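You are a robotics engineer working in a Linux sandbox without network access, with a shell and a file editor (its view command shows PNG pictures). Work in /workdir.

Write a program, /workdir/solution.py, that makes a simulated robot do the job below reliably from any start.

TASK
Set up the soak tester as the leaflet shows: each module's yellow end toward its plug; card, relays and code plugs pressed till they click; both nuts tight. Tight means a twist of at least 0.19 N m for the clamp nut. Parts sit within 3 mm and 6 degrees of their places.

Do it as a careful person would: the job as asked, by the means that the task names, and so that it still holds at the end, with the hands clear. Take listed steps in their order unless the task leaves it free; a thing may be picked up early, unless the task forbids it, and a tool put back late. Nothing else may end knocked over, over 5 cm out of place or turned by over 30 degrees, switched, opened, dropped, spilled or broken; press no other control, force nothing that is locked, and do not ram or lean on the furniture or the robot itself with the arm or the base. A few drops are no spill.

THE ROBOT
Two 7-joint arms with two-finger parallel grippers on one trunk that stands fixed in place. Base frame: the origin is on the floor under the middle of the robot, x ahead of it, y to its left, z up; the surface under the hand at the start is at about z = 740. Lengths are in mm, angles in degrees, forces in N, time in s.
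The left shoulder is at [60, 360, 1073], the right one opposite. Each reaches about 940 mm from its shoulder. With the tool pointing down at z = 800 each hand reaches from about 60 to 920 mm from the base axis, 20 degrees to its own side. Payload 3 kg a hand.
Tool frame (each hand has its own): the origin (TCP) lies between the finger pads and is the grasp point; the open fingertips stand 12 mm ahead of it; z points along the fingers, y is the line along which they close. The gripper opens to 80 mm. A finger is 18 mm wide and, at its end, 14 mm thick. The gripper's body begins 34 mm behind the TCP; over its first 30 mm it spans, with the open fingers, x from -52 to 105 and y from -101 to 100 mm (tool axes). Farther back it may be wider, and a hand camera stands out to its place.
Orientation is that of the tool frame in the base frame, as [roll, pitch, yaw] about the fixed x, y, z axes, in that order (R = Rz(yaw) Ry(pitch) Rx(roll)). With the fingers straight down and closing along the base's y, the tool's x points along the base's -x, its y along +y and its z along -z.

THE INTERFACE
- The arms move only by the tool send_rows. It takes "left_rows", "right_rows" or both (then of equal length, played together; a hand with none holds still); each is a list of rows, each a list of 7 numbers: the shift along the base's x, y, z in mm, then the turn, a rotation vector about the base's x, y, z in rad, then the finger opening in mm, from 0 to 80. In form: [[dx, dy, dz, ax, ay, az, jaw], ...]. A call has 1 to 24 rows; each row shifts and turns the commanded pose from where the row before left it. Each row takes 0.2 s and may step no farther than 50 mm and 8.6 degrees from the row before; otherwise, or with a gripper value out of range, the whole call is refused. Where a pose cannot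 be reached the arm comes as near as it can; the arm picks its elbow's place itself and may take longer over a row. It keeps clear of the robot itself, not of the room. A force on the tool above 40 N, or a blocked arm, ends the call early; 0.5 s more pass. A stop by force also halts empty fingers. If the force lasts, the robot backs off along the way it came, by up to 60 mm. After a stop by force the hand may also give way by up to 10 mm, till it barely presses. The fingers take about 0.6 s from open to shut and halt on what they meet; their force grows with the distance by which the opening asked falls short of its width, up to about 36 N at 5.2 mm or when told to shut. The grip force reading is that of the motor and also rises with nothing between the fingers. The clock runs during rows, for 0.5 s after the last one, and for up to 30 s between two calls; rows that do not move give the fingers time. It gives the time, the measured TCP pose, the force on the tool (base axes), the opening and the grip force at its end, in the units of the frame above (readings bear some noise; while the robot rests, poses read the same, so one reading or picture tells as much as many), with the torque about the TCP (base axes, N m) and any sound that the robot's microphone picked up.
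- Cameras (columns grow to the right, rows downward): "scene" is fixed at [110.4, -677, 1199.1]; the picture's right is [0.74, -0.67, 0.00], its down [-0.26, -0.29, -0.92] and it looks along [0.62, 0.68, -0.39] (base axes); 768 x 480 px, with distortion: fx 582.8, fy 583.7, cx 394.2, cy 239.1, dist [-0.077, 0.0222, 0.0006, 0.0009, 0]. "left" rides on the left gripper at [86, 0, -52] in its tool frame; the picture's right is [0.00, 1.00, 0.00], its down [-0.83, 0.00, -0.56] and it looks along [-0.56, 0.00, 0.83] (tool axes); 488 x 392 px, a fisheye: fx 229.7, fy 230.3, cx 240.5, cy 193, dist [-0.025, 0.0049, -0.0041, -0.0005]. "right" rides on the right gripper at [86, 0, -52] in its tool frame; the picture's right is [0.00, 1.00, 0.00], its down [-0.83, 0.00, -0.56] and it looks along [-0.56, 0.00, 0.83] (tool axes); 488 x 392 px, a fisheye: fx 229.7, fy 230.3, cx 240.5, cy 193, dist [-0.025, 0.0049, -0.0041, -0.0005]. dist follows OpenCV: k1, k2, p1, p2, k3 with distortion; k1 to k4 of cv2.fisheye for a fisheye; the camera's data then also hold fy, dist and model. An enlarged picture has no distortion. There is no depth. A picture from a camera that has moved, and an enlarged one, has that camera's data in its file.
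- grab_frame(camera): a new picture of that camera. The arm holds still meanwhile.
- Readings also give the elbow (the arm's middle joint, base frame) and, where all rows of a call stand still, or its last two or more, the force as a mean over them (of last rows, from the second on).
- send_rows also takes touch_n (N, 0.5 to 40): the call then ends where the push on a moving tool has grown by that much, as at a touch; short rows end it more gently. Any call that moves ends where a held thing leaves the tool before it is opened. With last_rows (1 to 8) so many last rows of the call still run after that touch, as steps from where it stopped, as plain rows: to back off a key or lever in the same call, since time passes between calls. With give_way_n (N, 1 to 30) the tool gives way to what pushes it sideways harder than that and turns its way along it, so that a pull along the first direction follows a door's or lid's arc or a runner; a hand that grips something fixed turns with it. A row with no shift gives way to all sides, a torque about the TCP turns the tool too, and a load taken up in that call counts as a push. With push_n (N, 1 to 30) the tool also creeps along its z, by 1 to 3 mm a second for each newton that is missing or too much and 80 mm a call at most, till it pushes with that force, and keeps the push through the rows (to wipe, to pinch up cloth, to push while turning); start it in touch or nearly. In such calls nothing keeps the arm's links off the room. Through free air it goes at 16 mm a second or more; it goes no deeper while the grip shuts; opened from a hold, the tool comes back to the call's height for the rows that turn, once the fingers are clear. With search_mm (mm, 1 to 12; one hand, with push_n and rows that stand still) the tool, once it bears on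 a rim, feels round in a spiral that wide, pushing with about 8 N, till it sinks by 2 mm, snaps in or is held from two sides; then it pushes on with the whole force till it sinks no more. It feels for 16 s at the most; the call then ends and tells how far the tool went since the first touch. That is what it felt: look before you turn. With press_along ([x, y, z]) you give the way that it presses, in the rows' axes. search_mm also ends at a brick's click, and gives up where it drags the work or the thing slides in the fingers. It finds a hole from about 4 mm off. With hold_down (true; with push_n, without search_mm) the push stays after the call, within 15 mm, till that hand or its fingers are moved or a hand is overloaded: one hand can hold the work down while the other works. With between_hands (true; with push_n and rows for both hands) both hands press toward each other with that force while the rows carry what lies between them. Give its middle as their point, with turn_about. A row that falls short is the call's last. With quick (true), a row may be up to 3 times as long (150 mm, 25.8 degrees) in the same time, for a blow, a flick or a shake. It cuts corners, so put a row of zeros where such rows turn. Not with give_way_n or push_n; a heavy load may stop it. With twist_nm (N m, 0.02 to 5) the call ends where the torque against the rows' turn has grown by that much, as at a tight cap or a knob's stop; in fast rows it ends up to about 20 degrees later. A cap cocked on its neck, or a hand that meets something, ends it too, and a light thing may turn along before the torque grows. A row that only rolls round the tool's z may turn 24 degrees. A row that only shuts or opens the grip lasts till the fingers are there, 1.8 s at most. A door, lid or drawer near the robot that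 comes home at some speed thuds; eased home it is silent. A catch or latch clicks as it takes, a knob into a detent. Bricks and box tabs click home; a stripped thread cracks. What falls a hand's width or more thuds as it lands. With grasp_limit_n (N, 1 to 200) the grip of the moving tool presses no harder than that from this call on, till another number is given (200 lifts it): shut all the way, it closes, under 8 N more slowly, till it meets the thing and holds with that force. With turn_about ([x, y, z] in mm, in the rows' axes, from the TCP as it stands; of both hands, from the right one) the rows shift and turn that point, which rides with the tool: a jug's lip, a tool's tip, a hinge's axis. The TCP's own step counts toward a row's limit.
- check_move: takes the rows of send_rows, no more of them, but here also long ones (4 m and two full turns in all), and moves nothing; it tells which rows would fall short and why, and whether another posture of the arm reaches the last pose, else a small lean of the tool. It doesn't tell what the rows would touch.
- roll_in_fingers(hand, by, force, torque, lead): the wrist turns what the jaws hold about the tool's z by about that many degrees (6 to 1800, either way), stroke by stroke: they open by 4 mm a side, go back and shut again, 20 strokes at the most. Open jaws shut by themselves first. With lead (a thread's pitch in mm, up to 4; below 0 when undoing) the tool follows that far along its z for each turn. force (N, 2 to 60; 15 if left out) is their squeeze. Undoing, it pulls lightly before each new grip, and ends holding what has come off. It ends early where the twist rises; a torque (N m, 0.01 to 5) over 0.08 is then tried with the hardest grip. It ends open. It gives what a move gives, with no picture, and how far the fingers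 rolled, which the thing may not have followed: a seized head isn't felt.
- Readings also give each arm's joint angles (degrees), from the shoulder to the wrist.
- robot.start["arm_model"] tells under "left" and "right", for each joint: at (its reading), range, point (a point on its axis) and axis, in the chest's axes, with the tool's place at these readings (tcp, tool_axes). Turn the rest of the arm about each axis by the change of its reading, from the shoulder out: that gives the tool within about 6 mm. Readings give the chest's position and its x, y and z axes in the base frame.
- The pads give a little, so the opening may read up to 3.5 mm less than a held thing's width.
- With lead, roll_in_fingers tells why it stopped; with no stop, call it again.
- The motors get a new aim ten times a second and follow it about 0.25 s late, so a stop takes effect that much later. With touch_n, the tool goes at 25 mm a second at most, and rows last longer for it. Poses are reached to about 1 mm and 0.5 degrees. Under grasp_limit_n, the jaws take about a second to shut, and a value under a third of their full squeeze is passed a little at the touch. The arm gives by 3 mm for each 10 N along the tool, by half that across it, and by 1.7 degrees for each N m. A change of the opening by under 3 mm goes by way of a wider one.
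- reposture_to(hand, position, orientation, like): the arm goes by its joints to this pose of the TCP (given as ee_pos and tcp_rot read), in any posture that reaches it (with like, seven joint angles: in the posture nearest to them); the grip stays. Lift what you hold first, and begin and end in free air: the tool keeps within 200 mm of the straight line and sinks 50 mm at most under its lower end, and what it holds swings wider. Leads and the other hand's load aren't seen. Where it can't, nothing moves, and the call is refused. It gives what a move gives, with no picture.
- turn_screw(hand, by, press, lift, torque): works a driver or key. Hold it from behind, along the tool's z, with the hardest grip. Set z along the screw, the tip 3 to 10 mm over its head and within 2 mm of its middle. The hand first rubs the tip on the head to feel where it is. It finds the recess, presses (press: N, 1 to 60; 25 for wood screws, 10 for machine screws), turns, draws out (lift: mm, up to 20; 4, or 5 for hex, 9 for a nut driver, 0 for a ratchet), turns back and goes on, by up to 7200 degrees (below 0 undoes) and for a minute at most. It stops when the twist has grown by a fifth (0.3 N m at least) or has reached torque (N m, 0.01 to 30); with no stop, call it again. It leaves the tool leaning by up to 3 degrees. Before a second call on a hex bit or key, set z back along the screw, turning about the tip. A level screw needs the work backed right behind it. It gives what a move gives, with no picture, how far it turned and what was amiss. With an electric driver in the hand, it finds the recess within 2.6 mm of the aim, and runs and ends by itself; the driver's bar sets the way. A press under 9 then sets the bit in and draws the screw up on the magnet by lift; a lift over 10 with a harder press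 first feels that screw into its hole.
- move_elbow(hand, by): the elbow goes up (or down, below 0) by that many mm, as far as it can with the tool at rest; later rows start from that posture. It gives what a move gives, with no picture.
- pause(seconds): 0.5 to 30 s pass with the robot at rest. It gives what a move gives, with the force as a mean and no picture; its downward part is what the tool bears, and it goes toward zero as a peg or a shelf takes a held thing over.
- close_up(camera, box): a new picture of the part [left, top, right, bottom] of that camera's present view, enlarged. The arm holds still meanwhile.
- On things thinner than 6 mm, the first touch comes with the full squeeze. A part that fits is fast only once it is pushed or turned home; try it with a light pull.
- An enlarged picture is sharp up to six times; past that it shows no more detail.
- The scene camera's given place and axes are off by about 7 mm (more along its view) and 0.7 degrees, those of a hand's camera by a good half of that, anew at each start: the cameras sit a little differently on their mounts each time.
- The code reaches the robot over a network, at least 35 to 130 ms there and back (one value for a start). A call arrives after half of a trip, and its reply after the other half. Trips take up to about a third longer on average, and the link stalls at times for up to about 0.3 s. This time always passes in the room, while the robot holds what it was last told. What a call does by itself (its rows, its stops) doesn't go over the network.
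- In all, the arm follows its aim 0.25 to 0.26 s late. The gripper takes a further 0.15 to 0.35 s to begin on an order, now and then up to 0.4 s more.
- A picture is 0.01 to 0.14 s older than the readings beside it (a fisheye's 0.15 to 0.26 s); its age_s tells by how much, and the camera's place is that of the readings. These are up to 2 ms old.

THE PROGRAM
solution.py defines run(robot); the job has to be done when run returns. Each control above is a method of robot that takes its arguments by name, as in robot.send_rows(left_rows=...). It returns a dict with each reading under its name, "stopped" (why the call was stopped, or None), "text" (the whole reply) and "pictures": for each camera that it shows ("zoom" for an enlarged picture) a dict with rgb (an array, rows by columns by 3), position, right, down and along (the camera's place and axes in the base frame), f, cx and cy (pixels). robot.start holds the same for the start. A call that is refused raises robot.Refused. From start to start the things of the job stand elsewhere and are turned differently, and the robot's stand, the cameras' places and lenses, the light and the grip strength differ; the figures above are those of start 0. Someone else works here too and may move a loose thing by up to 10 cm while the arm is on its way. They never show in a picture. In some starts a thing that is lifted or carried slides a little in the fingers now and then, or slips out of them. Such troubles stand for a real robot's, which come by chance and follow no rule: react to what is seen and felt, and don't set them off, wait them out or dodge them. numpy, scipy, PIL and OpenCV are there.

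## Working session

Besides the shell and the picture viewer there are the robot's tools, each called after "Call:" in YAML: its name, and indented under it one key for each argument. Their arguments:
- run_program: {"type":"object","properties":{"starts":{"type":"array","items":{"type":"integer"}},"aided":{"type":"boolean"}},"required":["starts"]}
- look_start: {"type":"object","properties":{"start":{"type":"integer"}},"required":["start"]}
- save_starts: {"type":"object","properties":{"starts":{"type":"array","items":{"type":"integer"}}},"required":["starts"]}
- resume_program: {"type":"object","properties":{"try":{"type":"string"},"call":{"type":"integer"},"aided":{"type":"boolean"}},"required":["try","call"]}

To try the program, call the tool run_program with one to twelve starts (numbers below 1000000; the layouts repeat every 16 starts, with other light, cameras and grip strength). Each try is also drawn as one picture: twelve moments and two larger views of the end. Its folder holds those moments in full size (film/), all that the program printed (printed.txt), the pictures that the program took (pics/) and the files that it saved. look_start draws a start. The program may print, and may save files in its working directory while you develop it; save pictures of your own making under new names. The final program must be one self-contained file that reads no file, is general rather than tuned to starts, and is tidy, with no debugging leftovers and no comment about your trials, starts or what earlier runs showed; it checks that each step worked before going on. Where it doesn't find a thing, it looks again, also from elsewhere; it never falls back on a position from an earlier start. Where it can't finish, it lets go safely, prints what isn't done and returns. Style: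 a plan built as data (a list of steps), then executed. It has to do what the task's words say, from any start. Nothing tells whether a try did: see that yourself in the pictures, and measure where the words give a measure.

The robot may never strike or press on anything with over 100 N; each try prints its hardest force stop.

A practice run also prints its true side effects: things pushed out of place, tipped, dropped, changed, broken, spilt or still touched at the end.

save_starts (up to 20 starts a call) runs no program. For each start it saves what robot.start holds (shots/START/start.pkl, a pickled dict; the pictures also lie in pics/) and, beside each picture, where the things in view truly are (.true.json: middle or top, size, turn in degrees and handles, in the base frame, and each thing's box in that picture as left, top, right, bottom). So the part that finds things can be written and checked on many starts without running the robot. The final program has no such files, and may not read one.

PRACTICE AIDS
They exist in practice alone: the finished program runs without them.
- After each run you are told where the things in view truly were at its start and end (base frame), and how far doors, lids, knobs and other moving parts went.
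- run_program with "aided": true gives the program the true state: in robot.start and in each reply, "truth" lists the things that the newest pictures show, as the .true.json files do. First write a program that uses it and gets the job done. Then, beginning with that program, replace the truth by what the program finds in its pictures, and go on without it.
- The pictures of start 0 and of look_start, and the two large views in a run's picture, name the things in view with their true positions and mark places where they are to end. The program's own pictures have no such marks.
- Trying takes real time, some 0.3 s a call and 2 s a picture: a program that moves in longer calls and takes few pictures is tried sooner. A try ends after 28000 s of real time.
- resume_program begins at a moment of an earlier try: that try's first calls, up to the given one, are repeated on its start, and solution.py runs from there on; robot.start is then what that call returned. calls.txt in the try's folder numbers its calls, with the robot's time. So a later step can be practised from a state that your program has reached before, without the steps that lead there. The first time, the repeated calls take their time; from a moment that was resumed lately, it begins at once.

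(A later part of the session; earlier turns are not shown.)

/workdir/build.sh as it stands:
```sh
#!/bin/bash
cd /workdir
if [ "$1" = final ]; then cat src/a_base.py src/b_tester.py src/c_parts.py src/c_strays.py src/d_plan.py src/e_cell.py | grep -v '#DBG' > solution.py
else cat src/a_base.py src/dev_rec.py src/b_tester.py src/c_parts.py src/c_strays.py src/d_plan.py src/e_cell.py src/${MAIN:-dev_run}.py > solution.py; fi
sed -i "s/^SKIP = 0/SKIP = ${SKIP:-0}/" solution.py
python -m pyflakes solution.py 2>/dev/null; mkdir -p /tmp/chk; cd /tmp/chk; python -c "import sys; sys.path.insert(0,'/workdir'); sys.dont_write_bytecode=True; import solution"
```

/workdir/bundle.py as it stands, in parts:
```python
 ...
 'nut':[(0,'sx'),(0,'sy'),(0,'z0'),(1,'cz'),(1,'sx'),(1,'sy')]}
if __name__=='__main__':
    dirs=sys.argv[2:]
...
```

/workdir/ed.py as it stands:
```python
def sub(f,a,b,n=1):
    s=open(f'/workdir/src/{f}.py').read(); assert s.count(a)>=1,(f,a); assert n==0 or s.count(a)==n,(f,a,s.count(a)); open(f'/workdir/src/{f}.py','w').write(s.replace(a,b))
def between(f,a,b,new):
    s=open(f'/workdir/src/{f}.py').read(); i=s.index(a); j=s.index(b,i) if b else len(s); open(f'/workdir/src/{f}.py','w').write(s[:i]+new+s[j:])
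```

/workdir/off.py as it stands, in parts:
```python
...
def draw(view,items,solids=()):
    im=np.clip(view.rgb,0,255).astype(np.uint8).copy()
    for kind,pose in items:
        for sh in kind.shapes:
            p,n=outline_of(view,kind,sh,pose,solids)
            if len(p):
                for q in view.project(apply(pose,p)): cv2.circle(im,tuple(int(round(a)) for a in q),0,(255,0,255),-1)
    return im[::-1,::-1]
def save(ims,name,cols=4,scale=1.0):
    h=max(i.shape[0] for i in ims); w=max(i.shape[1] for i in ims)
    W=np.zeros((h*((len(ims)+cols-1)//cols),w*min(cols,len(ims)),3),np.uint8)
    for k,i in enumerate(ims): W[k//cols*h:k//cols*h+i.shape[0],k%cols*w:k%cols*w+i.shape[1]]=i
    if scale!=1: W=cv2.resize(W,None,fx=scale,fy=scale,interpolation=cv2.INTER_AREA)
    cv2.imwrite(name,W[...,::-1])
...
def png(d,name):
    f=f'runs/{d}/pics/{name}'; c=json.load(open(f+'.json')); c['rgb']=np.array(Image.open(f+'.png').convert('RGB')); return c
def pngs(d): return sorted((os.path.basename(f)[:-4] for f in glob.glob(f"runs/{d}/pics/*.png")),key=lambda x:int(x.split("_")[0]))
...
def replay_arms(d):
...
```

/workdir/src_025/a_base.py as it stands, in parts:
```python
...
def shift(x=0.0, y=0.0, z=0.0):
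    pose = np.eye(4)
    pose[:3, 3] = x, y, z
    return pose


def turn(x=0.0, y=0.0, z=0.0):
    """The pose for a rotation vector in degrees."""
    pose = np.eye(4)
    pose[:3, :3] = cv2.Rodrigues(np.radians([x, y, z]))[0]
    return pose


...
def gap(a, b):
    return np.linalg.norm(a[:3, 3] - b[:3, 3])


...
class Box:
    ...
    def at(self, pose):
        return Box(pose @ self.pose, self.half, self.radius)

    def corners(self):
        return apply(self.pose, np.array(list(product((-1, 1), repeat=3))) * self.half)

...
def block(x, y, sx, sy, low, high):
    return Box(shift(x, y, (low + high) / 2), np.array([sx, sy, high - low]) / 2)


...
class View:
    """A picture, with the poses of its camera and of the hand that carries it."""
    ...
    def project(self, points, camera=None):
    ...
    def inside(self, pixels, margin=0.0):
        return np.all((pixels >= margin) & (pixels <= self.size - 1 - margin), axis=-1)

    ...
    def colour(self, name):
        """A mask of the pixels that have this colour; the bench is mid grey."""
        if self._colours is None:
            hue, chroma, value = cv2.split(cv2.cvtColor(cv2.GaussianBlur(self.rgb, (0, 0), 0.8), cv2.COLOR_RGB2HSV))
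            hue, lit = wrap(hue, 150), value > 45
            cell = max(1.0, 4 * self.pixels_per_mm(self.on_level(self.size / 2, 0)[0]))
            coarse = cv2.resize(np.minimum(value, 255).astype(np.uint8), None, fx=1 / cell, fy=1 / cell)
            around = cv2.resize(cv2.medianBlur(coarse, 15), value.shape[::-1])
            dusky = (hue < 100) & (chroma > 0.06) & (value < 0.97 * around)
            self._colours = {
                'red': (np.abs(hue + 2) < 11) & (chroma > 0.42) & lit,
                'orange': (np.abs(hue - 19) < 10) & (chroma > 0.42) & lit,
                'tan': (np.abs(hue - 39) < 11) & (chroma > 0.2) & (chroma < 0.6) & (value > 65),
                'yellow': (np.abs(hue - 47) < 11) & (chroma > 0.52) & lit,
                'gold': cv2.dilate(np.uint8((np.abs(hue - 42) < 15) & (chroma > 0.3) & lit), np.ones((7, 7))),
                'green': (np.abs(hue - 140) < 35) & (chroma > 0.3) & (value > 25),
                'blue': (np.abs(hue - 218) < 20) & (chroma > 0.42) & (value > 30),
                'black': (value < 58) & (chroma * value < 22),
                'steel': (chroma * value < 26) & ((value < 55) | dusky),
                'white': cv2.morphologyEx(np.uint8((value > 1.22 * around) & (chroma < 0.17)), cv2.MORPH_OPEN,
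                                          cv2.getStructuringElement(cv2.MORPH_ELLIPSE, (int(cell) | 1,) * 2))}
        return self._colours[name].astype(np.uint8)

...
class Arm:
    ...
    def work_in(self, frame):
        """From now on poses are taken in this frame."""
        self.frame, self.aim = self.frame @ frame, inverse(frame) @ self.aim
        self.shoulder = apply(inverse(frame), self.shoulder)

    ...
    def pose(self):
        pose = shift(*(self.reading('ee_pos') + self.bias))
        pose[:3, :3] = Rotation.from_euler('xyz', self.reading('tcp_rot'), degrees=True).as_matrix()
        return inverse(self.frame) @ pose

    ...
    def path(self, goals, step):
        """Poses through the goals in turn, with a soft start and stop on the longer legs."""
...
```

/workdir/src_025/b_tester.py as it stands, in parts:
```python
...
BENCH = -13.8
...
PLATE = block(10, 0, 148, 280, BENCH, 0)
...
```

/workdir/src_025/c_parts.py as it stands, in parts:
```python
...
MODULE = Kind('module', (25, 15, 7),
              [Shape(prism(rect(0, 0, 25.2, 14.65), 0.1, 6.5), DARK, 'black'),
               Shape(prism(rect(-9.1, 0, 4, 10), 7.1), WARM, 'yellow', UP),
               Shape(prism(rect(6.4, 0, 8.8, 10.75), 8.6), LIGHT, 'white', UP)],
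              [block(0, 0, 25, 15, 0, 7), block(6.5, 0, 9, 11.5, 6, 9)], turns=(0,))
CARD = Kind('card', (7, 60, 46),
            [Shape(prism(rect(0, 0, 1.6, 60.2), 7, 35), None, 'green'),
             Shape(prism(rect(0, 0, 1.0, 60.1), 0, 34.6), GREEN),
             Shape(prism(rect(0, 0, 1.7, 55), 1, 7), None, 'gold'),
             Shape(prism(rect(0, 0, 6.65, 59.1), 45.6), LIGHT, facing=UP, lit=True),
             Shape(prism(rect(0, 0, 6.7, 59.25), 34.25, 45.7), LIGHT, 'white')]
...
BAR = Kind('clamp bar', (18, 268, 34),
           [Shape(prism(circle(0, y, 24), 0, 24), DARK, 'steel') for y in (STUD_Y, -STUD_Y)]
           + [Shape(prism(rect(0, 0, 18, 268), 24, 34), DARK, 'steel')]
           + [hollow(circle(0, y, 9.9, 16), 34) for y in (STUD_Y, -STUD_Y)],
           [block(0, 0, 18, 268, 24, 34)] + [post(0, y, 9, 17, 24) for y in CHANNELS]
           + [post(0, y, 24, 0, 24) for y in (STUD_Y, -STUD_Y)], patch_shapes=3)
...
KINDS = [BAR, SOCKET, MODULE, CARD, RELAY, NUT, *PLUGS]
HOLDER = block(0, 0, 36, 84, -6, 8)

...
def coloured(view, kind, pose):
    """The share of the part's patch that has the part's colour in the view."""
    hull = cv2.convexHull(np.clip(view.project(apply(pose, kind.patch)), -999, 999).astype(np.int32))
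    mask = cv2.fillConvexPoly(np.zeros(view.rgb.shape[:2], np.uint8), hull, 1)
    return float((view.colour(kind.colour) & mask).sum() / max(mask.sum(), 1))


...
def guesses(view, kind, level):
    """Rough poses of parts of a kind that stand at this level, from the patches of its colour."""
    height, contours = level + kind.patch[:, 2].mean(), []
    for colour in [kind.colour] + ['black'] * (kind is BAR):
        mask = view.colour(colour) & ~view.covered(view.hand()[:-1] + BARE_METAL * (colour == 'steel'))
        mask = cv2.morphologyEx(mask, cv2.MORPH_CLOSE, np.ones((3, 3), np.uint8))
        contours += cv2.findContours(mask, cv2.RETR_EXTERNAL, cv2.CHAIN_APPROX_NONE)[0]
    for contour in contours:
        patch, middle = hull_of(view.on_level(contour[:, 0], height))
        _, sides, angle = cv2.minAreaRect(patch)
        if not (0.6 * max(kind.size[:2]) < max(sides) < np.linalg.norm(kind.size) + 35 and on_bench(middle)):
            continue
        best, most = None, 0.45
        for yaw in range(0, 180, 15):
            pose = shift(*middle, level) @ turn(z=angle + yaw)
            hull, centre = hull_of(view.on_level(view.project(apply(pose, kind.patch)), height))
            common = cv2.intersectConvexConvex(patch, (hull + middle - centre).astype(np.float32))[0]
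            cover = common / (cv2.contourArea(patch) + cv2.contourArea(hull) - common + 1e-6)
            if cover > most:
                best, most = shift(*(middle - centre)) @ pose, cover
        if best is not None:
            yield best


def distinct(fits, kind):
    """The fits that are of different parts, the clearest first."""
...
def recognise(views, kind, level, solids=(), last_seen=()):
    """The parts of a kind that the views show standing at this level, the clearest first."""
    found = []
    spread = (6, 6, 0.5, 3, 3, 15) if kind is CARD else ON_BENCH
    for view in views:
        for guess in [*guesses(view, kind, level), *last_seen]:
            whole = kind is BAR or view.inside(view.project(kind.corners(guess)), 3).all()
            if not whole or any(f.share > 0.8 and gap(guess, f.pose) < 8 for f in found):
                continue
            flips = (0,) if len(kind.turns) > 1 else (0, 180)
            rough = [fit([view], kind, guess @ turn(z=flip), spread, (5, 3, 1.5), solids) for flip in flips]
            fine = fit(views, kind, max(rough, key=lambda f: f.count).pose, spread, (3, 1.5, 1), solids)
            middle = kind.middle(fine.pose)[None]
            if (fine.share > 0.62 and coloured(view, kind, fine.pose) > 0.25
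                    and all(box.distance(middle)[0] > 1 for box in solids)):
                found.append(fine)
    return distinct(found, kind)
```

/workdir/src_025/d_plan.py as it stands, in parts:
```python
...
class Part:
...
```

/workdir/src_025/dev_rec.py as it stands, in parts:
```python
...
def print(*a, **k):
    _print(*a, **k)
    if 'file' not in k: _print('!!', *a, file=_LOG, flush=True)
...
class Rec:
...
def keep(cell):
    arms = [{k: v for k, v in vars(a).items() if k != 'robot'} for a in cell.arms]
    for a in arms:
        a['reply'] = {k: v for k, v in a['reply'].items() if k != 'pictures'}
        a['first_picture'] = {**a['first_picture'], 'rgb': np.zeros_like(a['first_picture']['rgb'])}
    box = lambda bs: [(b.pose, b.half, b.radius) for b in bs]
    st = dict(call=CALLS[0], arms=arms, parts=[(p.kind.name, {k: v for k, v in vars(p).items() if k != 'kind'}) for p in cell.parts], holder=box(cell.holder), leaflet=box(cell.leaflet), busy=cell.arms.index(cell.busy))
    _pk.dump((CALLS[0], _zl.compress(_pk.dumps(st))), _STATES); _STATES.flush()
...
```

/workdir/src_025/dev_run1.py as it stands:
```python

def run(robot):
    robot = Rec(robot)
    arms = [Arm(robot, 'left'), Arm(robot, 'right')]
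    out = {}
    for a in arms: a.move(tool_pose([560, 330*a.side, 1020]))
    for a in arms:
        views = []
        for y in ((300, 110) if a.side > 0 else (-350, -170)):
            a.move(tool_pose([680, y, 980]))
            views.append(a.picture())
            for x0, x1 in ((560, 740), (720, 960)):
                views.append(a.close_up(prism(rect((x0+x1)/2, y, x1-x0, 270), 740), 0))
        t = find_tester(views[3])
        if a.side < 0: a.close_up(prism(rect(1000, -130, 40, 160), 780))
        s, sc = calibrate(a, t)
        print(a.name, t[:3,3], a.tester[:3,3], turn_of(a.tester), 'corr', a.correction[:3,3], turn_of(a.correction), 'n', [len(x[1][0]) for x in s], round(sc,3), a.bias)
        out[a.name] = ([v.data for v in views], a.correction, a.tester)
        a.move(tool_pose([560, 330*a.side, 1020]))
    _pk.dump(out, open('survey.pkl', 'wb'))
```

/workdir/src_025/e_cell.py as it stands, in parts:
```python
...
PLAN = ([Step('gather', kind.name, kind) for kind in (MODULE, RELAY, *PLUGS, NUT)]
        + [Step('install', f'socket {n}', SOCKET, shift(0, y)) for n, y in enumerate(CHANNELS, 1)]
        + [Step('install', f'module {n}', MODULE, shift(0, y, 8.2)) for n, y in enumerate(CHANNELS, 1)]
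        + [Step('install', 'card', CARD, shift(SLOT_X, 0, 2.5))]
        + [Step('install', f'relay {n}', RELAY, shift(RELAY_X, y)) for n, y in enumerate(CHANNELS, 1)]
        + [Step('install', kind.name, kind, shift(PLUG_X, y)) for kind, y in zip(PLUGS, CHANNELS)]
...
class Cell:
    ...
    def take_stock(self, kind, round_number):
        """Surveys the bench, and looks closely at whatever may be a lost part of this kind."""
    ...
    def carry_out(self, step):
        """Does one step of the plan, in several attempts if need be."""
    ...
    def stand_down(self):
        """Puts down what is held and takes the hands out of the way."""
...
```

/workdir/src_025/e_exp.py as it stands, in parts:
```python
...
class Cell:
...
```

View /tmp/a.png

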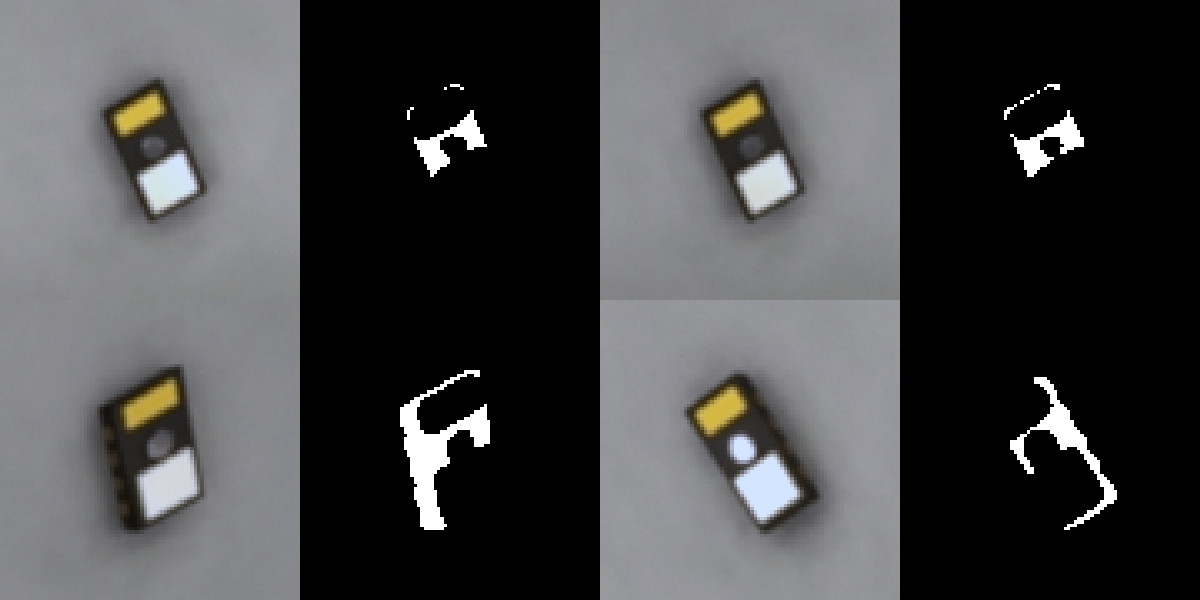

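```bash
cd /workdir; cat > t11.py <<'E'
from off import *
import sys
runs=[os.path.basename(d) for d in sorted(glob.glob('runs/024_*')+glob.glob('runs/025_*')) if not d.endswith('024_start62')]
def first_survey(d):
    A=replay_arms(d); N=pngs(d); W=[k for k,x in enumerate(N) if x.endswith(('left','right')) and x[:3]!='000'][4:8]; out={}
    for k in W:
        arm=N[k].split('_')[1]; out.setdefault(arm,[]).extend(View(png(d,N[k+j]),A[arm]) for j in (1,2))
    return out
if __name__=='__main__':
  for d in runs[int(sys.argv[1])::2]:
    try: S=first_survey(d)
    except Exception as e: print(d,'ERR',e); continue
    txt=[]; solids=[PLATE]
    for kind in KINDS[1:]:
        F=[]
        for views in S.values():
            for f in recognise(views,kind,BENCH+6*(kind is CARD),[PLATE]):
                f.col=max(coloured(v,kind,f.pose) for v in views if v.inside(v.project(kind.corners(f.pose)),3).all()); F.append(f)
        F=distinct(F,kind); txt.append(f"{kind.name[:3]}{len(F)} {min([f.share for f in F],default=0):.2f}/{min([f.col for f in F],default=0):.2f}")
    print(d[-2:],' '.join(txt),flush=True)
E
(OMP_NUM_THREADS=1 timeout 570 python t11.py 0 > /tmp/o0.txt 2>&1 &); OMP_NUM_THREADS=1 timeout 570 python t11.py 1 > /tmp/o1.txt 2>&1; sleep 8; cat /tmp/o0.txt /tmp/o1.txt
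```

```text
63 soc4 1.00/0.95 mod4 0.90/0.39 car1 0.77/0.43 rel4 1.00/0.62 nut2 1.00/0.93 yel1 1.00/0.90 red1 0.93/0.88 whi2 0.75/0.45 blu1 1.00/0.95
65 soc4 1.00/0.96 mod4 0.82/0.37 car2 0.63/0.35 rel4 1.00/0.67 nut2 1.00/0.94 yel1 1.00/0.93 red1 1.00/0.94 whi1 0.86/0.95 blu1 1.00/0.89
67 soc4 1.00/0.94 mod4 0.84/0.44 car1 0.80/0.44 rel4 1.00/0.74 nut2 1.00/0.95 yel1 1.00/0.87 red1 1.00/0.96 whi1 0.94/0.93 blu3 0.64/0.96
69 soc4 1.00/0.95 mod4 0.85/0.36 car1 0.75/0.43 rel4 1.00/0.65 nut2 1.00/0.91 yel1 1.00/0.85 red1 1.00/0.90 whi1 0.84/0.96 blu2 0.63/0.93
71 soc4 1.00/0.94 mod4 0.85/0.43 car1 0.79/0.40 rel4 1.00/0.75 nut2 1.00/0.94 yel1 1.00/0.88 red1 1.00/0.95 whi1 0.75/0.95 blu1 1.00/0.93
73 soc4 1.00/0.95 mod4 0.84/0.37 car1 0.79/0.42 rel4 1.00/0.61 nut2 1.00/0.93 yel1 1.00/0.87 red1 1.00/0.96 whi1 0.75/0.95 blu3 0.62/0.94
70 soc4 0.96/0.95 mod4 0.83/0.27 car1 0.77/0.40 rel4 1.00/0.74 nut2 1.00/0.91 yel1 1.00/0.87 red1 1.00/0.88 whi1 0.97/0.91 blu1 1.00/0.91
75 soc4 0.97/0.94 mod4 0.89/0.43 car1 0.82/0.45 rel4 1.00/0.76 nut2 1.00/0.79 yel1 1.00/0.91 red1 1.00/0.91 whi1 0.76/0.97 blu1 1.00/0.91
77 soc4 1.00/0.94 mod4 0.83/0.40 car1 0.77/0.36 rel4 1.00/0.60 nut2 1.00/0.73 yel1 1.00/0.81 red1 1.00/0.89 whi2 0.65/0.46 blu1 1.00/0.87
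79 soc4 1.00/0.94 mod4 0.90/0.36 car1 0.78/0.41 rel4 0.99/0.65 nut2 0.99/0.91 yel1 1.00/0.90 red1 0.96/0.88 whi1 0.89/0.95 blu1 1.00/0.90
81 soc4 0.96/0.95 mod4 0.84/0.40 car1 0.78/0.45 rel4 1.00/0.73 nut2 1.00/0.91 yel1 1.00/0.85 red1 1.00/0.90 whi1 0.86/0.96 blu1 1.00/0.88
64 soc4 1.00/0.94 mod4 0.83/0.41 car1 0.79/0.42 rel4 1.00/0.72 nut2 1.00/0.93 yel1 1.00/0.86 red1 1.00/0.88 whi1 0.88/0.91 blu1 1.00/0.90
66 soc4 1.00/0.94 mod4 0.86/0.30 car1 0.80/0.39 rel4 1.00/0.68 nut2 1.00/0.90 yel1 1.00/0.78 red1 1.00/0.89 whi1 0.79/0.90 blu3 0.63/0.88
68 soc4 1.00/0.95 mod4 0.83/0.44 car1 0.81/0.45 rel4 1.00/0.69 nut2 1.00/0.93 yel1 1.00/0.85 red1 1.00/0.94 whi4 0.64/0.44 blu1 1.00/0.93
70 soc4 0.96/0.94 mod4 0.83/0.28 car1 0.77/0.41 rel4 1.00/0.75 nut2 1.00/0.91 yel1 1.00/0.88 red1 1.00/0.85 whi1 0.95/0.96 blu1 1.00/0.92
72 soc4 1.00/0.93 mod4 0.88/0.36 car1 0.80/0.43 rel4 1.00/0.63 nut2 1.00/0.90 yel1 1.00/0.93 red1 1.00/0.92 whi1 0.79/0.93 blu1 1.00/0.88
69 soc4 1.00/0.95 mod4 0.85/0.36 car1 0.76/0.43 rel4 1.00/0.65 nut2 1.00/0.92 yel1 1.00/0.86 red1 1.00/0.90 whi1 0.84/0.90 blu2 0.67/0.92
74 soc4 1.00/0.94 mod4 0.86/0.50 car1 0.80/0.42 rel4 1.00/0.71 nut2 1.00/0.91 yel1 1.00/0.82 red1 1.00/0.94 whi1 0.90/0.93 blu1 1.00/0.94
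76 soc4 1.00/0.96 mod3 0.85/0.35 car1 0.80/0.45 rel4 1.00/0.67 nut2 1.00/0.91 yel1 1.00/0.85 red1 1.00/0.92 whi1 0.97/0.90 blu2 0.62/0.88
78 soc4 1.00/0.95 mod4 0.88/0.47 car1 0.76/0.41 rel4 1.00/0.64 nut2 0.99/0.91 yel1 1.00/0.91 red1 1.00/0.93 whi1 0.68/0.94 blu3 0.64/0.87
80 soc4 1.00/0.94 mod4 0.83/0.38 car1 0.79/0.45 rel4 1.00/0.71 nut2 1.00/0.90 yel1 1.00/0.87 red1 1.00/0.90 whi1 0.89/0.95 blu2 0.62/0.90
82 soc4 1.00/0.94 mod4 0.84/0.37 car1 0.79/0.42 rel4 1.00/0.72 nut2 1.00/0.95 yel1 1.00/0.85 red1 1.00/0.92 whi1 0.78/0.94 blu1 1.00/0.94
```

```bash
cd /workdir; python - <<'E'
from ed import *
sub('a_base',"""                'steel': (chroma""","""                'dark': (value < np.maximum(0.7 * around, 58)) & (chroma * value < 26),
                'steel': (chroma""")
sub('c_parts',"""HOLDER = block(""","""PATCH_COLOURS = {kind: [kind.colour] for kind in KINDS} | {BAR: ['steel', 'black'], MODULE: ['black', 'dark']}
HOLDER = block(""")
sub('c_parts',"""    return float((view.colour(kind.colour) & mask).sum() / max(mask.sum(), 1))""",
"""    return max((view.colour(colour) & mask).sum() for colour in PATCH_COLOURS[kind]) / max(mask.sum(), 1)""")
sub('c_parts',"""for colour in [kind.colour] + ['black'] * (kind is BAR):""","""for colour in PATCH_COLOURS[kind]:""")
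E
cat > t12.py <<'E'
from off import *
import off,sys
from t11 import runs
for d in runs[int(sys.argv[1])::2]:
    A=replay_arms(d); N=pngs(d); W=[k for k,x in enumerate(N) if x.endswith(('left','right')) and x[:3]!='000'][4:]
    old=new=0; low=1; extra=[]
    for k in W:
        arm=N[k].split('_')[1]
        for j in (1,2):
            v=View(png(d,N[k+j]),A[arm]); R=[]
            for cols in (['black'],['black','dark']):
                off.PATCH_COLOURS[MODULE]=cols; R.append(recognise([v],MODULE,BENCH,[PLATE]))
            old+=len(R[0]); new+=len(R[1]); low=min([low]+[coloured(v,MODULE,f.pose) for f in R[1]])
            extra+=[f"+{N[k+j][:3]}{f.pose[:2,3].round()}{f.share:.2f}" for f in R[1] if all(gap(f.pose,g.pose)>3 for g in R[0])]
            extra+=[f"-{N[k+j][:3]}{f.pose[:2,3].round()}{f.share:.2f}" for f in R[0] if all(gap(f.pose,g.pose)>3 for g in R[1])]
    print(d[-2:],old,new,f'{low:.2f}',*extra,flush=True)
E
(OMP_NUM_THREADS=1 timeout 570 python t12.py 0 > /tmp/o0.txt 2>&1 &); OMP_NUM_THREADS=1 timeout 570 python t12.py 1 > /tmp/o1.txt 2>&1; sleep 8; cat /tmp/o0.txt /tmp/o1.txt
```

```text
63 14 14 0.51
65 9 9 0.48
67 17 18 0.51 +086[-14. 265.]0.91
69 14 16 0.49 +091[-23. 385.]0.90 +091[-15. 292.]0.88
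71 10 10 0.49
73 28 32 0.44 +091[ 37. 326.]0.88 +150[ 37. 326.]0.80 +213[ 37. 326.]0.84 +302[ 37. 326.]0.83
70 8 13 0.40 +091[-160.  245.]0.80 +091[-51. 405.]0.76 +091[ 20. 434.]0.73 +091[  5. 351.]0.70 +092[  5. 351.]0.89
75 13 13 0.53
77 9 10 0.49 +091[-43. 300.]0.80
79 14 15 0.48 +143[ 179. -293.]0.72
64 8 8 0.54
66 7 8 0.52 +085[-72. 334.]0.86
68 17 18 0.53 +091[-66. 300.]0.87
70 10 21 0.37 +090[-160.  246.]0.80 +090[-51. 405.]0.76 +090[ 20. 434.]0.73 +090[  5. 351.]0.72 +091[  5. 351.]0.89 +265[-160.  245.]0.80 +265[-51. 404.]0.75 +265[  5. 351.]0.72 +266[  5. 350.]0.90 +350[  4. 350.]0.70 +351[  5. 350.]0.89
72 7 8 0.50 +091[  3. 296.]0.89
69 6 9 0.50 +091[-23. 385.]0.88 +091[-15. 292.]0.86 +091[-30. 339.]0.82
74 12 12 0.54
76 8 11 0.47 +092[-155.  355.]0.91 +360[-155.  355.]0.85 +395[-155.  355.]0.90
78 16 16 0.56
80 8 8 0.54
82 14 15 0.45 +175[-166.  250.]0.92
```

```bash
cd /workdir; tail -n 2 /tmp/o0.txt; cat > t.py <<'E'
from off import *
d='025_start79'; A=replay_arms(d)
v=View(png(d,'143_zoom'),A['right']); F=recognise([v],MODULE,BENCH,[PLATE]); print([(f.pose[:3,3],f.count,f.share,coloured(v,MODULE,f.pose)) for f in F])
save([draw(v,[(MODULE,f.pose) for f in F])],'/tmp/a.png',1,1.5)
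E
python t.py
```

```text
81 10 10 0.53
83 18 18 0.53
[(array([ 178.95, -292.57,  -13.81]), 18, 0.72, np.float64(0.6398467432950191))]
```

View /tmp/a.png

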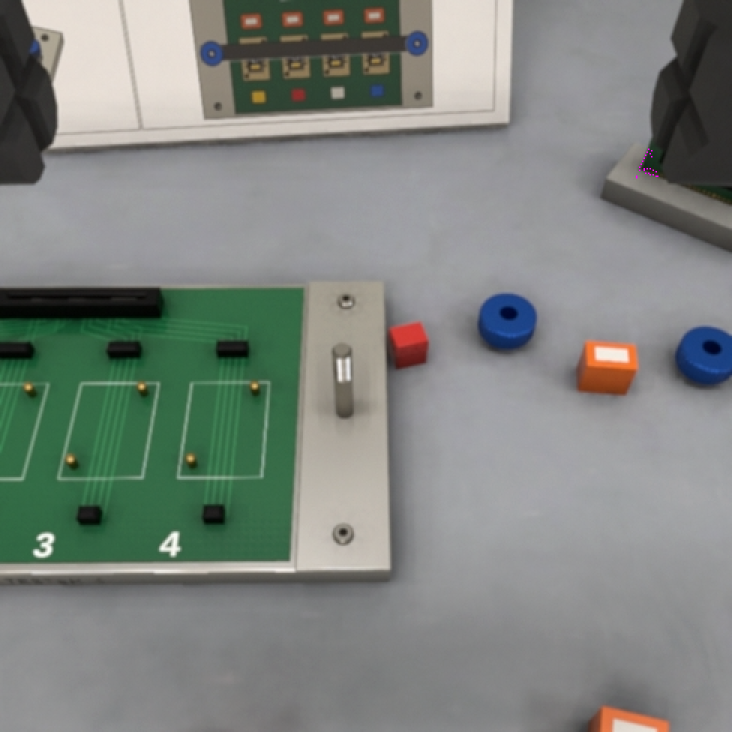

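```bash
cd /workdir; cat src/dev_rec.py; cat resume.py; cat runs/024_start69/printed.txt | cut -c1-120; grep -n "def gauge_fingers" -A22 src/b_tester.py; grep -n grab_frame runs/024_start69/calls.txt | tr '\n' ' ' | cut -c1-900; sed -i 's/txt.append(f"{kind.name\[:3\]}{len(F)} .*/txt.append(f"{kind.name[:3]} {[f.count for f in F][:{SOCKET:4,MODULE:4,RELAY:4,NUT:2}.get(kind,1)][-1]}")/' t11.py; (OMP_NUM_THREADS=1 timeout 570 python t11.py 0 > /tmp/o0.txt 2>&1 &); OMP_NUM_THREADS=1 timeout 570 python t11.py 1 > /tmp/o1.txt 2>&1; sleep 8; cat /tmp/o0.txt /tmp/o1.txt
```

```text
# ---- development recorder
import pickle as _pk, zlib as _zl
np.set_printoptions(precision=2, suppress=True, linewidth=200)
CALLS = [0]
_LOG = open('log.txt', 'w'); _DUMP = open('dump.pkl', 'wb'); _PICS = {}
def log(*a, **k): print(*a, **k, file=_LOG, flush=True)
_print = print
def print(*a, **k):
    _print(*a, **k)
    if 'file' not in k: _print('!!', *a, file=_LOG, flush=True)
def dump(tag, name, views, pose):
    _pk.dump((tag, name, [(v.data['call'], v.camera, v.tool, v.opening, v.gain) for v in views], pose), _DUMP); _DUMP.flush()
class Rec:
    def __init__(s, robot):
        s._r = robot; s.start = robot.start; s.Refused = robot.Refused; s._f = open('rec.pkl', 'wb'); s._save('start', {}, robot.start)
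    def _save(s, name, kw, r):
        for p in r.get('pictures', {}).values(): p['call'] = CALLS[0]
        r = dict(r); r['pictures'] = {k: {**p, 'rgb': cv2.imencode('.jpg', np.asarray(p['rgb']), [cv2.IMWRITE_JPEG_QUALITY, 97, cv2.IMWRITE_JPEG_SAMPLING_FACTOR, cv2.IMWRITE_JPEG_SAMPLING_FACTOR_444])[1]} for k, p in r.get('pictures', {}).items()}
        _pk.dump((name, kw, r), s._f); s._f.flush()
    def __getattr__(s, name):
        f = getattr(s._r, name)
        def call(**kw):
            r = f(**kw); CALLS[0] += 1; s._save(name, kw, r); return r
        return call

RESUME = None
SKIP = 0
_STATES = open('states.pkl', 'wb')
def keep(cell):
    arms = [{k: v for k, v in vars(a).items() if k != 'robot'} for a in cell.arms]
    for a in arms:
        a['reply'] = {k: v for k, v in a['reply'].items() if k != 'pictures'}
        a['first_picture'] = {**a['first_picture'], 'rgb': np.zeros_like(a['first_picture']['rgb'])}
    box = lambda bs: [(b.pose, b.half, b.radius) for b in bs]
    st = dict(call=CALLS[0], arms=arms, parts=[(p.kind.name, {k: v for k, v in vars(p).items() if k != 'kind'}) for p in cell.parts], holder=box(cell.holder), leaflet=box(cell.leaflet), busy=cell.arms.index(cell.busy))
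    _pk.dump((CALLS[0], _zl.compress(_pk.dumps(st))), _STATES); _STATES.flush()
def resumed(robot):
    if RESUME is None: return None
    import base64
    st = _pk.loads(_zl.decompress(base64.b64decode(RESUME)))
    real = Arm.__init__; Arm.__init__ = lambda s, r, n: None
    cell = Cell(robot); Arm.__init__ = real
    for a, d in zip(cell.arms, st['arms']): vars(a).update(d); a.robot = robot
    names = {k.name: k for k in KINDS}
    cell.parts = [Part(names[n], **d) for n, d in st['parts']]
    cell.holder = [Box(*b) for b in st['holder']]; cell.leaflet = [Box(*b) for b in st['leaflet']]; cell.busy = cell.arms[st['busy']]
    log('resumed at', st['call'])
    return cell
# usage: resume.py run call  -> builds the dev program with that run's state
import sys, glob, pickle, base64, os
os.system('./build.sh')
f=open(glob.glob(f'runs/{sys.argv[1]}*')[0]+'/states.pkl','rb'); S={}
while True:
    try: c,z=pickle.load(f); S[c]=z
    except EOFError: break
print(list(S))
s=open('solution.py').read().replace('RESUME = None','RESUME = %r'%base64.b64encode(S[int(sys.argv[2])]).decode())
open('solution.py','w').write(s)
module 4: the left arm was stopped: stopped in row 14 (left hand): the held thing left the tool; the commanded pose is n
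module 4: the module is not where it was
yellow plug: no click was heard
yellow plug: the left arm was stopped: stopped in row 12 (left hand): the held thing left the tool; the commanded pose i
clamp bar: the left arm was stopped: stopped in row 9 (left hand): the held thing left the tool; the commanded pose is n
clamp bar: no clamp bar is within reach
clamp bar: no clamp bar is within reach
clamp bar: no clamp bar is within reach
clamp bar: no clamp bar is within reach
clamp bar: no clamp bar is within reach
clamp bar: no clamp bar is within reach
clamp bar: no clamp bar is within reach
clamp bar: no clamp bar is within reach
clamp bar: given up
not done: install clamp bar, install left nut, install right nut, tighten right nut, tighten left nut
141:def gauge_fingers(arm):
142-    """Touches a bare spot of the board, to learn how far the fingertips reach past where they seem."""
143-    spot = tool_pose([PLUG_X, 48 * arm.side, TIP + 4])
144-    arm.move(shift(z=55) @ spot, jaw=0)
145-    arm.move(spot, step=15)
146-    if not arm.feel(9, 2.5, step=0.4):
147-        raise Trouble('the board is not where it was seen')
148-    arm.overhang = arm.pose[2, 3] - TIP
149-    arm.move(shift(z=60) @ spot, step=20)
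150-    log('overhang', round(arm.overhang, 2))  #DBG
151-
152-
153-def find_leaflet(views):
154-    """A leaning wall on the line along which the leaflet stands on the bench, or None."""
155-    xs, ys = np.arange(110, 330, 2.0), np.arange(-450, 550, 4.0)
156-    points = []
157-    for view in views:
158-        bench, seen = view.flat(shift(z=BENCH), xs - 200, ys)
159-        grey = np.median(bench[seen])
160-        rgb, seen = view.flat(shift(z=BENCH), xs, ys)
161-        white = ((rgb.min(2) > 1.25 * grey) & seen).astype(np.uint8)
162-        white = cv2.morphologyEx(white, cv2.MORPH_OPEN, np.ones((4, 3), np.uint8))
163-        points += [(xs[column.argmax()], y) for y, column in zip(ys, white.T) if column.any()]
4:4 10.7 s grab_frame 5:5 10.8 s grab_frame 32:32 56.3 s grab_frame 33:33 56.4 s grab_frame 59:59 97.0 s grab_frame 63:63 100.1 s grab_frame 68:68 106.8 s grab_frame 72:72 109.8 s grab_frame 305:305 570.9 s grab_frame 309:309 574.0 s grab_frame 314:314 580.9 s grab_frame 318:318 584.0 s grab_frame 343:343 638.9 s grab_frame 347:347 641.7 s grab_frame 351:351 644.6 s grab_frame 356:356 651.3 s grab_frame 360:360 654.2 s grab_frame 364:364 657.1 s grab_frame 570:570 1042.7 s grab_frame 574:574 1045.6 s grab_frame 578:578 1048.9 s grab_frame 583:583 1055.6 s grab_frame 587:587 1058.5 s grab_frame 591:591 1061.4 s grab_frame 702:702 1266.4 s grab_frame 706:706 1269.2 s grab_frame 711:711 1276.2 s grab_frame 715:715 1279.0 s grab_frame 731:731 1313.1 s grab_frame 735:735 1316.0 s grab_frame 739:739 1318.9 s grab_frame 745:745 1327.2 s grab_frame 749:749 1330.1 s grab_frame 753:753 1333.2 s gr
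63 soc 201 mod 69 car 272 rel 72 nut 186 yel 117 red 71 whi 140 blu 63
65 soc 189 mod 129 car 247 rel 201 nut 137 yel 105 red 81 whi 104 blu 74
67 soc 153 mod 51 car 335 rel 166 nut 93 yel 79 red 81 whi 148 blu 38
69 soc 270 mod 64 car 288 rel 171 nut 145 yel 86 red 37 whi 59 blu 117
71 soc 116 mod 77 car 231 rel 74 nut 149 yel 46 red 60 whi 152 blu 134
73 soc 129 mod 104 car 239 rel 117 nut 174 yel 74 red 55 whi 118 blu 152
70 soc 186 mod 96 car 241 rel 91 nut 147 yel 115 red 35 whi 64 blu 137
75 soc 284 mod 58 car 232 rel 109 nut 61 yel 158 red 37 whi 149 blu 78
77 soc 200 mod 55 car 235 rel 151 nut 55 yel 98 red 127 whi 96 blu 77
79 soc 201 mod 69 car 217 rel 73 nut 159 yel 118 red 50 whi 140 blu 61
81 soc 191 mod 130 car 248 rel 220 nut 139 yel 103 red 80 whi 124 blu 73
83 soc 149 mod 52 car 316 rel 166 nut 128 yel 80 red 83 whi 143 blu 37
64 soc 124 mod 95 car 229 rel 162 nut 148 yel 84 red 35 whi 58 blu 78
66 soc 350 mod 54 car 229 rel 146 nut 151 yel 77 red 109 whi 160 blu 145
68 soc 155 mod 96 car 219 rel 165 nut 190 yel 116 red 34 whi 105 blu 149
70 soc 184 mod 94 car 243 rel 89 nut 146 yel 115 red 35 whi 63 blu 139
72 soc 152 mod 68 car 218 rel 72 nut 141 yel 108 red 67 whi 107 blu 83
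69 soc 278 mod 64 car 287 rel 173 nut 151 yel 89 red 36 whi 58 blu 117
74 soc 193 mod 119 car 234 rel 142 nut 149 yel 85 red 38 whi 121 blu 118
76 soc 164 mod 57 car 303 rel 154 nut 74 yel 107 red 74 whi 67 blu 89
78 soc 232 mod 145 car 268 rel 163 nut 184 yel 110 red 122 whi 118 blu 100
80 soc 125 mod 96 car 227 rel 164 nut 154 yel 85 red 35 whi 58 blu 79
82 soc 348 mod 52 car 231 rel 145 nut 152 yel 75 red 112 whi 156 blu 146
```

```bash
cd /workdir; grep -h overhang runs/023_*/log.txt | tr '\n' ' '; python - <<'E'
from ed import *
sub('c_parts',"if (fine.share > 0.62 and coloured","if (fine.share > 0.62 and fine.count > 24 and coloured")
from off import *
A=replay_arms('024_start69')
D={k:(a.correction.tolist(),a.frame.tolist(),np.asarray(a.gain).tolist()) for k,a in A.items()}
open('src/dev_tow.py','w').write(f'''

def run(robot):
    robot = Rec(robot)
    pics = {{n: robot.grab_frame(camera=n)['pictures'][n] for n in ('left', 'right')}}
    robot.start = {{**robot.pause(seconds=0.5), 'pictures': pics}}
    cell = Cell(robot)
    D = {D!r}
    for arm in cell.arms:
        c, f, g = map(np.array, D[arm.name])
        arm.correction, arm.gain, arm.overhang = c, g, 0.3
        arm.work_in(f)
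    cell.busy = cell.arms[1]
    k = [s.kind for s in PLAN].index(BAR)
    cell.parts = [Part(s.kind, s.seat, True) for s in PLAN[:k] if s.action == 'install']
    cell.holder = [HOLDER.at(shift(114, -307, BENCH + 6) @ turn(z=-8))]
    cell.lost_near[BAR] = np.array([96, 283, BENCH + 8])
    try:
        cell.take_stock(BAR, 0)
        for step in PLAN[k:]:
            keep(cell)
            cell.carry_out(step)
        print('done')
    except Trouble as trouble:
        print('NOT DONE', trouble)
    cell.stand_down()
''')
E
MAIN=dev_tow ./build.sh; sed -n 712,722p runs/024_start69/calls.txt
```

```text
overhang 0.61 overhang 0.88 overhang 0.47 overhang 0.44 overhang 1.03 overhang 0.27 overhang 0.83 overhang 1.03 712 1276.2 s close_up
713 1276.3 s close_up
714 1279.0 s send_rows
715 1279.0 s grab_frame
716 1279.1 s close_up
717 1279.2 s close_up
718 1283.5 s send_rows
719 1288.9 s send_rows
720 1289.0 s close_up
721 1293.0 s send_rows
722 1293.1 s close_up
```

Call:
resume_program:
  try: "024_start69"
  call: 717

```text
start 69: the program ran to its end; ended at 2246 s after 308 calls; force stops 0; side effects: none; picture: runs/026_start69/film.png
truly, at the start (base frame, mm): test socket middle [640.0, 154.0, 745.0], turned -80.0 degrees; test socket middle [707.0, 229.0, 745.0], turned -84.0 degrees; test socket middle [723.0, 121.0, 745.0], turned -83.0 degrees; test socket middle [810.0, 177.0, 745.0], turned -46.0 degrees; reference module middle [831.0, 272.0, 744.0], turned -89.0 degrees; reference module middle [766.0, 241.0, 744.0], turned -103.0 degrees; reference module middle [751.0, 289.0, 744.0], turned -104.0 degrees; reference module middle [758.0, 335.0, 744.0], turned -73.0 degrees; clamp bar middle [887.0, 232.0, 757.0], turned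 -92.0 degrees; logger card middle [894.0, -357.0, 769.0], turned -98.0 degrees; relay middle [775.0, -212.0, 750.0], turned -92.0 degrees; relay middle [820.0, -294.0, 750.0], turned -82.0 degrees; relay middle [661.0, -311.0, 750.0], turned -70.0 degrees; relay middle [656.0, -354.0, 750.0], turned -68.0 degrees; code plug middle [593.0, -269.0, 748.0], turned -133.0 degrees; code plug middle [615.0, -134.0, 748.0], turned -85.0 degrees
truly, at the end (base frame, mm): test socket middle [780.0, 22.0, 759.0], turned -90.0 degrees; test socket middle [780.0, -27.0, 759.0], turned 90.0 degrees; test socket middle [780.0, -74.0, 759.0], turned -90.0 degrees; test socket middle [780.0, -122.0, 759.0], turned -90.0 degrees; reference module middle [780.0, 22.0, 766.0], turned -90.0 degrees; reference module middle [779.0, -27.0, 766.0], turned -91.0 degrees; reference module middle [780.0, -122.0, 766.0], turned -90.0 degrees; reference module middle [779.0, -74.0, 766.0], turned -90.0 degrees; clamp bar middle [789.0, -50.0, 771.0], turned -90.0 degrees; logger card middle [846.0, -50.0, 779.0], turned -90.0 degrees; relay middle [820.0, -122.0, 764.0], turned -90.0 degrees; relay middle [820.0, -26.0, 764.0], turned -90.0 degrees; relay middle [820.0, -74.0, 765.0], turned 90.0 degrees; relay middle [820.0, 22.0, 764.0], turned 90.0 degrees; code plug middle [738.0, 22.0, 763.0], turned -90.0 degrees; code plug middle [738.0, -26.0, 763.0], turned -90.0 degrees
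clamp bar: the left arm was stopped: stopped in row 16 (left hand): the held thing left the tool; the commanded pose is n
done
```

```bash
cd /workdir; grep -vE '^  (seen|hand|grip|over|locate)' runs/026_start69/log.txt | cut -c1-210 | head -70; grep -c DBG solution.py; diff -r src src_025 | head -60
```

```text
survey 0 {'clamp bar': 1} [array([ 250.37, -130.62])]
  odd [array([ 96. , 283. ,  -5.8])] [array([ 96.05, 282.4 ,  -5.8 ]), array([83.93,  8.75,  9.  ])]
clamp bar call 28 left via [ 10.82 429.91] [-0.  0. -1.] 162.8 [ 95.82 282.68] -84 grip 24.0 [  -4.06 -122.      8.43] [178.   0. -23.]
  rolled 0.81 [ -0.  55. -12.  86.  27.  27. -31.] [0.4 0.3 0.3] [0.18 0.03 0.02] 23.5
clamp bar call 54 left via [-50. 280.] [ 0.  0. -1.] 151.2 [ 11.42 430.24] 60 grip 18.0 [ 0. -0. 17.] [127. 127.  -0.]
!! clamp bar: the left arm was stopped: stopped in row 16 (left hand): the held thing left the tool; the commanded pose is n
TROUBLE call 66 [-50.03 280.9   30.11]  [ 21.  47. -11.  94.  12.  40.   4.]
LOST clamp bar from [ 11.42 430.24  19.16] stop [-50.03 280.9   30.11] call 67 
survey 0 {'clamp bar': 1} [array([ 250.37, -130.62])]
  odd [array([-49.56, 281.99,  -5.8 ])] [array([-79.79, 302.64,  -5.8 ]), array([101.03, -19.15,  -5.8 ])]
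clamp bar call 95 left via [-49.65 364.19] [ 0.96 -0.   -0.28] 91.6 [-30.57 329.94] -85 grip 24.0 [  3.19 122.     6.1 ] [160.   0.  83.]
  rolled 0.25 [-13.  39.  22. 125.  14.   8. -71.] [ 1.2 -0.1  0.7] [-0.11  0.16 -0.03] 23.6
clamp bar call 121 left via [-54.77 377.6 ] [0.37 0.   0.93] 41.2 [-47.41 364.51] 119 grip 24.0 [ 11.53 122.     9.93] [ 76.   0. 163.]
  rolled -0.25 [-37.  46.  38. 130.  -3.   1. -68.] [ 0.3 -0.1  0. ] [-0.01  0.18  0.03] 23.6
clamp bar call 147 left via [-130.  -80.] [0. 0. 1.] 8.4 [-56.16 378.59] 120 grip 19.1 [ 0.    0.   30.14] [ -0. -13.  90.]
  down 0.61 [ 23.  69.  26.  59. -16.  58. -48.]
clamp bar call 166 right final [8. 0.] [0. 0. 1.] 3.6 [-130.  -80.] 0 grip 18.0 [ 0.   0.  29.6] [ 3. -3. 90.]
  seated [ 0.96  0.37 -1.08] [ 0.1  -0.57 -0.1 ] 0.62
nut call 191 right via [-130.   60.] [0. 0. 1.] 0.8 [  43.88 -192.18] -5 grip 26.0 [ 0.  0. 16.] [0. 0. 0.]
  down -0.43 [ 42.  52. -11.  88.  14.  40.  25.]
nut call 209 left final [  8. 122.] [0. 0. 1.] 0.6 [-130.   60.] 0 grip 26.0 [ 0.  0. 16.] [0. 0. 0.]
  REPOSTURE right [  6.  28. -26. 100.  14.  54. -26.]
  on stud 7.59 [-0.01  0.74] [-5.5  1.7  1.2] 229 66.99900385364955 -183.00099614635045
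  caught 6.58 [-1.26 -0.2 ] [-14.9   1.    7.4] None
  roll 4.17 None 940.0 6 39.0 
  roll 2.08 None 900.0 6 39.0 
  roll 2.11 the twist at the wrist rose to the torque asked for 64.0 3 39.0 
  seated [-0.56 -0.44 -0.73] [-0.54  2.25  0.  ] 0.96
nut call 238 right via [-130.    0.] [0. 0. 1.] 6.4 [ 117.83 -200.73] 14 grip 26.0 [ 0.    0.   18.35] [  0. -20.   0.]
  down -0.08 [ -7.  53.  33. 104. -15.  24. -62.]
nut call 257 right final [   8. -122.] [0. 0. 1.] 0.6 [-130.    0.] 0 grip 26.0 [ 0.  0. 16.] [0. 0. 0.]
  on stud 7.49 [ 0.68 -0.48] [-0.4 -0.8 -0.6] 276 182.99392577866928 -67.00607422133072
  caught 6.69 [0.34 0.48] [-1.8 -1.1  5.1] None
  roll 4.68 None 930.0 6 38.9 
  roll 1.68 None 900.0 6 38.9 
  roll 1.19 the twist at the wrist rose to the torque asked for 70.0 3 38.9 
  seated [ 0.25  0.24 -0.12] [-0.53  0.29 -0.  ] 0.95
  twist 0.34 [0.12 0.01 0.04] stopped in row 2 (right hand): the torque grew by the amount asked; the commanded pose is  -0.1 36.7 
  twist 0.34 [ 0.01 -0.03 -0.04] stopped in row 9 (left hand): the torque grew by the amount asked; the commanded pose is n -0.06 37.4 
!! done
35
diff -r src/a_base.py src_025/a_base.py
240d239
<                 'dark': (value < np.maximum(0.7 * around, 58)) & (chroma * value < 26),
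diff -r src/c_parts.py src_025/c_parts.py
93d92
< PATCH_COLOURS = {kind: [kind.colour] for kind in KINDS} | {BAR: ['steel', 'black'], MODULE: ['black', 'dark']}
212c211
<     return max((view.colour(colour) & mask).sum() for colour in PATCH_COLOURS[kind]) / max(mask.sum(), 1)
---
>     return float((view.colour(kind.colour) & mask).sum() / max(mask.sum(), 1))
229c228
<     for colour in PATCH_COLOURS[kind]:
---
>     for colour in [kind.colour] + ['black'] * (kind is BAR):
272c271
<             if (fine.share > 0.62 and fine.count > 24 and coloured(view, kind, fine.pose) > 0.25
---
>             if (fine.share > 0.62 and coloured(view, kind, fine.pose) > 0.25
Only in src: dev_tow.py
```

View /workdir/runs/026_start69/film.png

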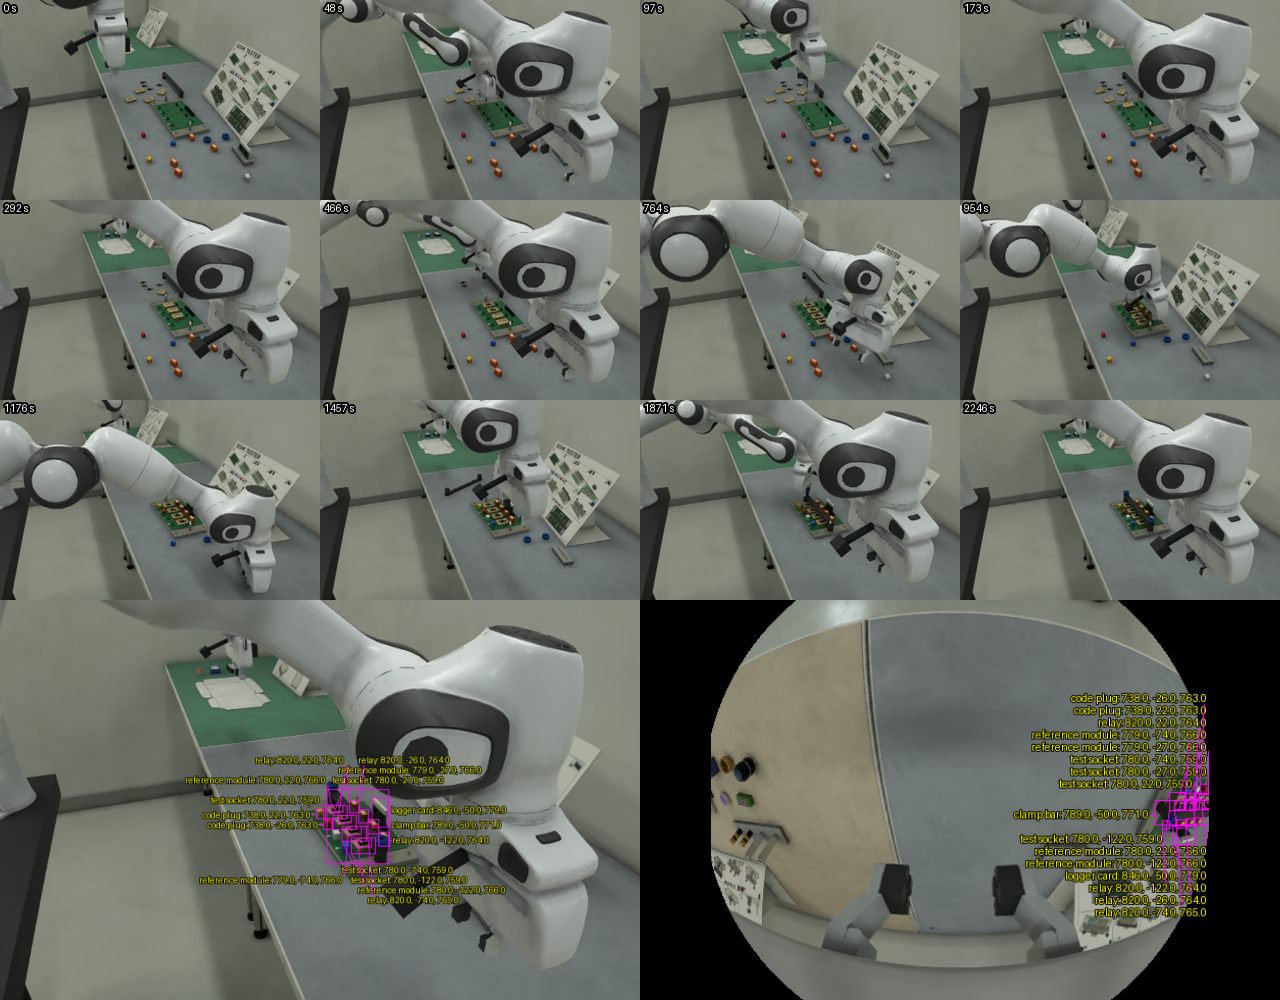

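```bash
cd /workdir; ./build.sh final; python unused.py; grep -c DBG solution.py; grep -nE '\b(open|log|dump|pickle|truth)\(' solution.py; diff solution.py keep/final_025.py | wc -l; cp solution.py keep/final_027.py; rm -rf src_027; cp -r src src_027
```

```text
once only: ['run', '__post_init__']
undefined: set()
long: []
0
1100:            unlike = abs(np.log(pixels / view.pixels_per_mm(point) ** 2 / area))
16
```

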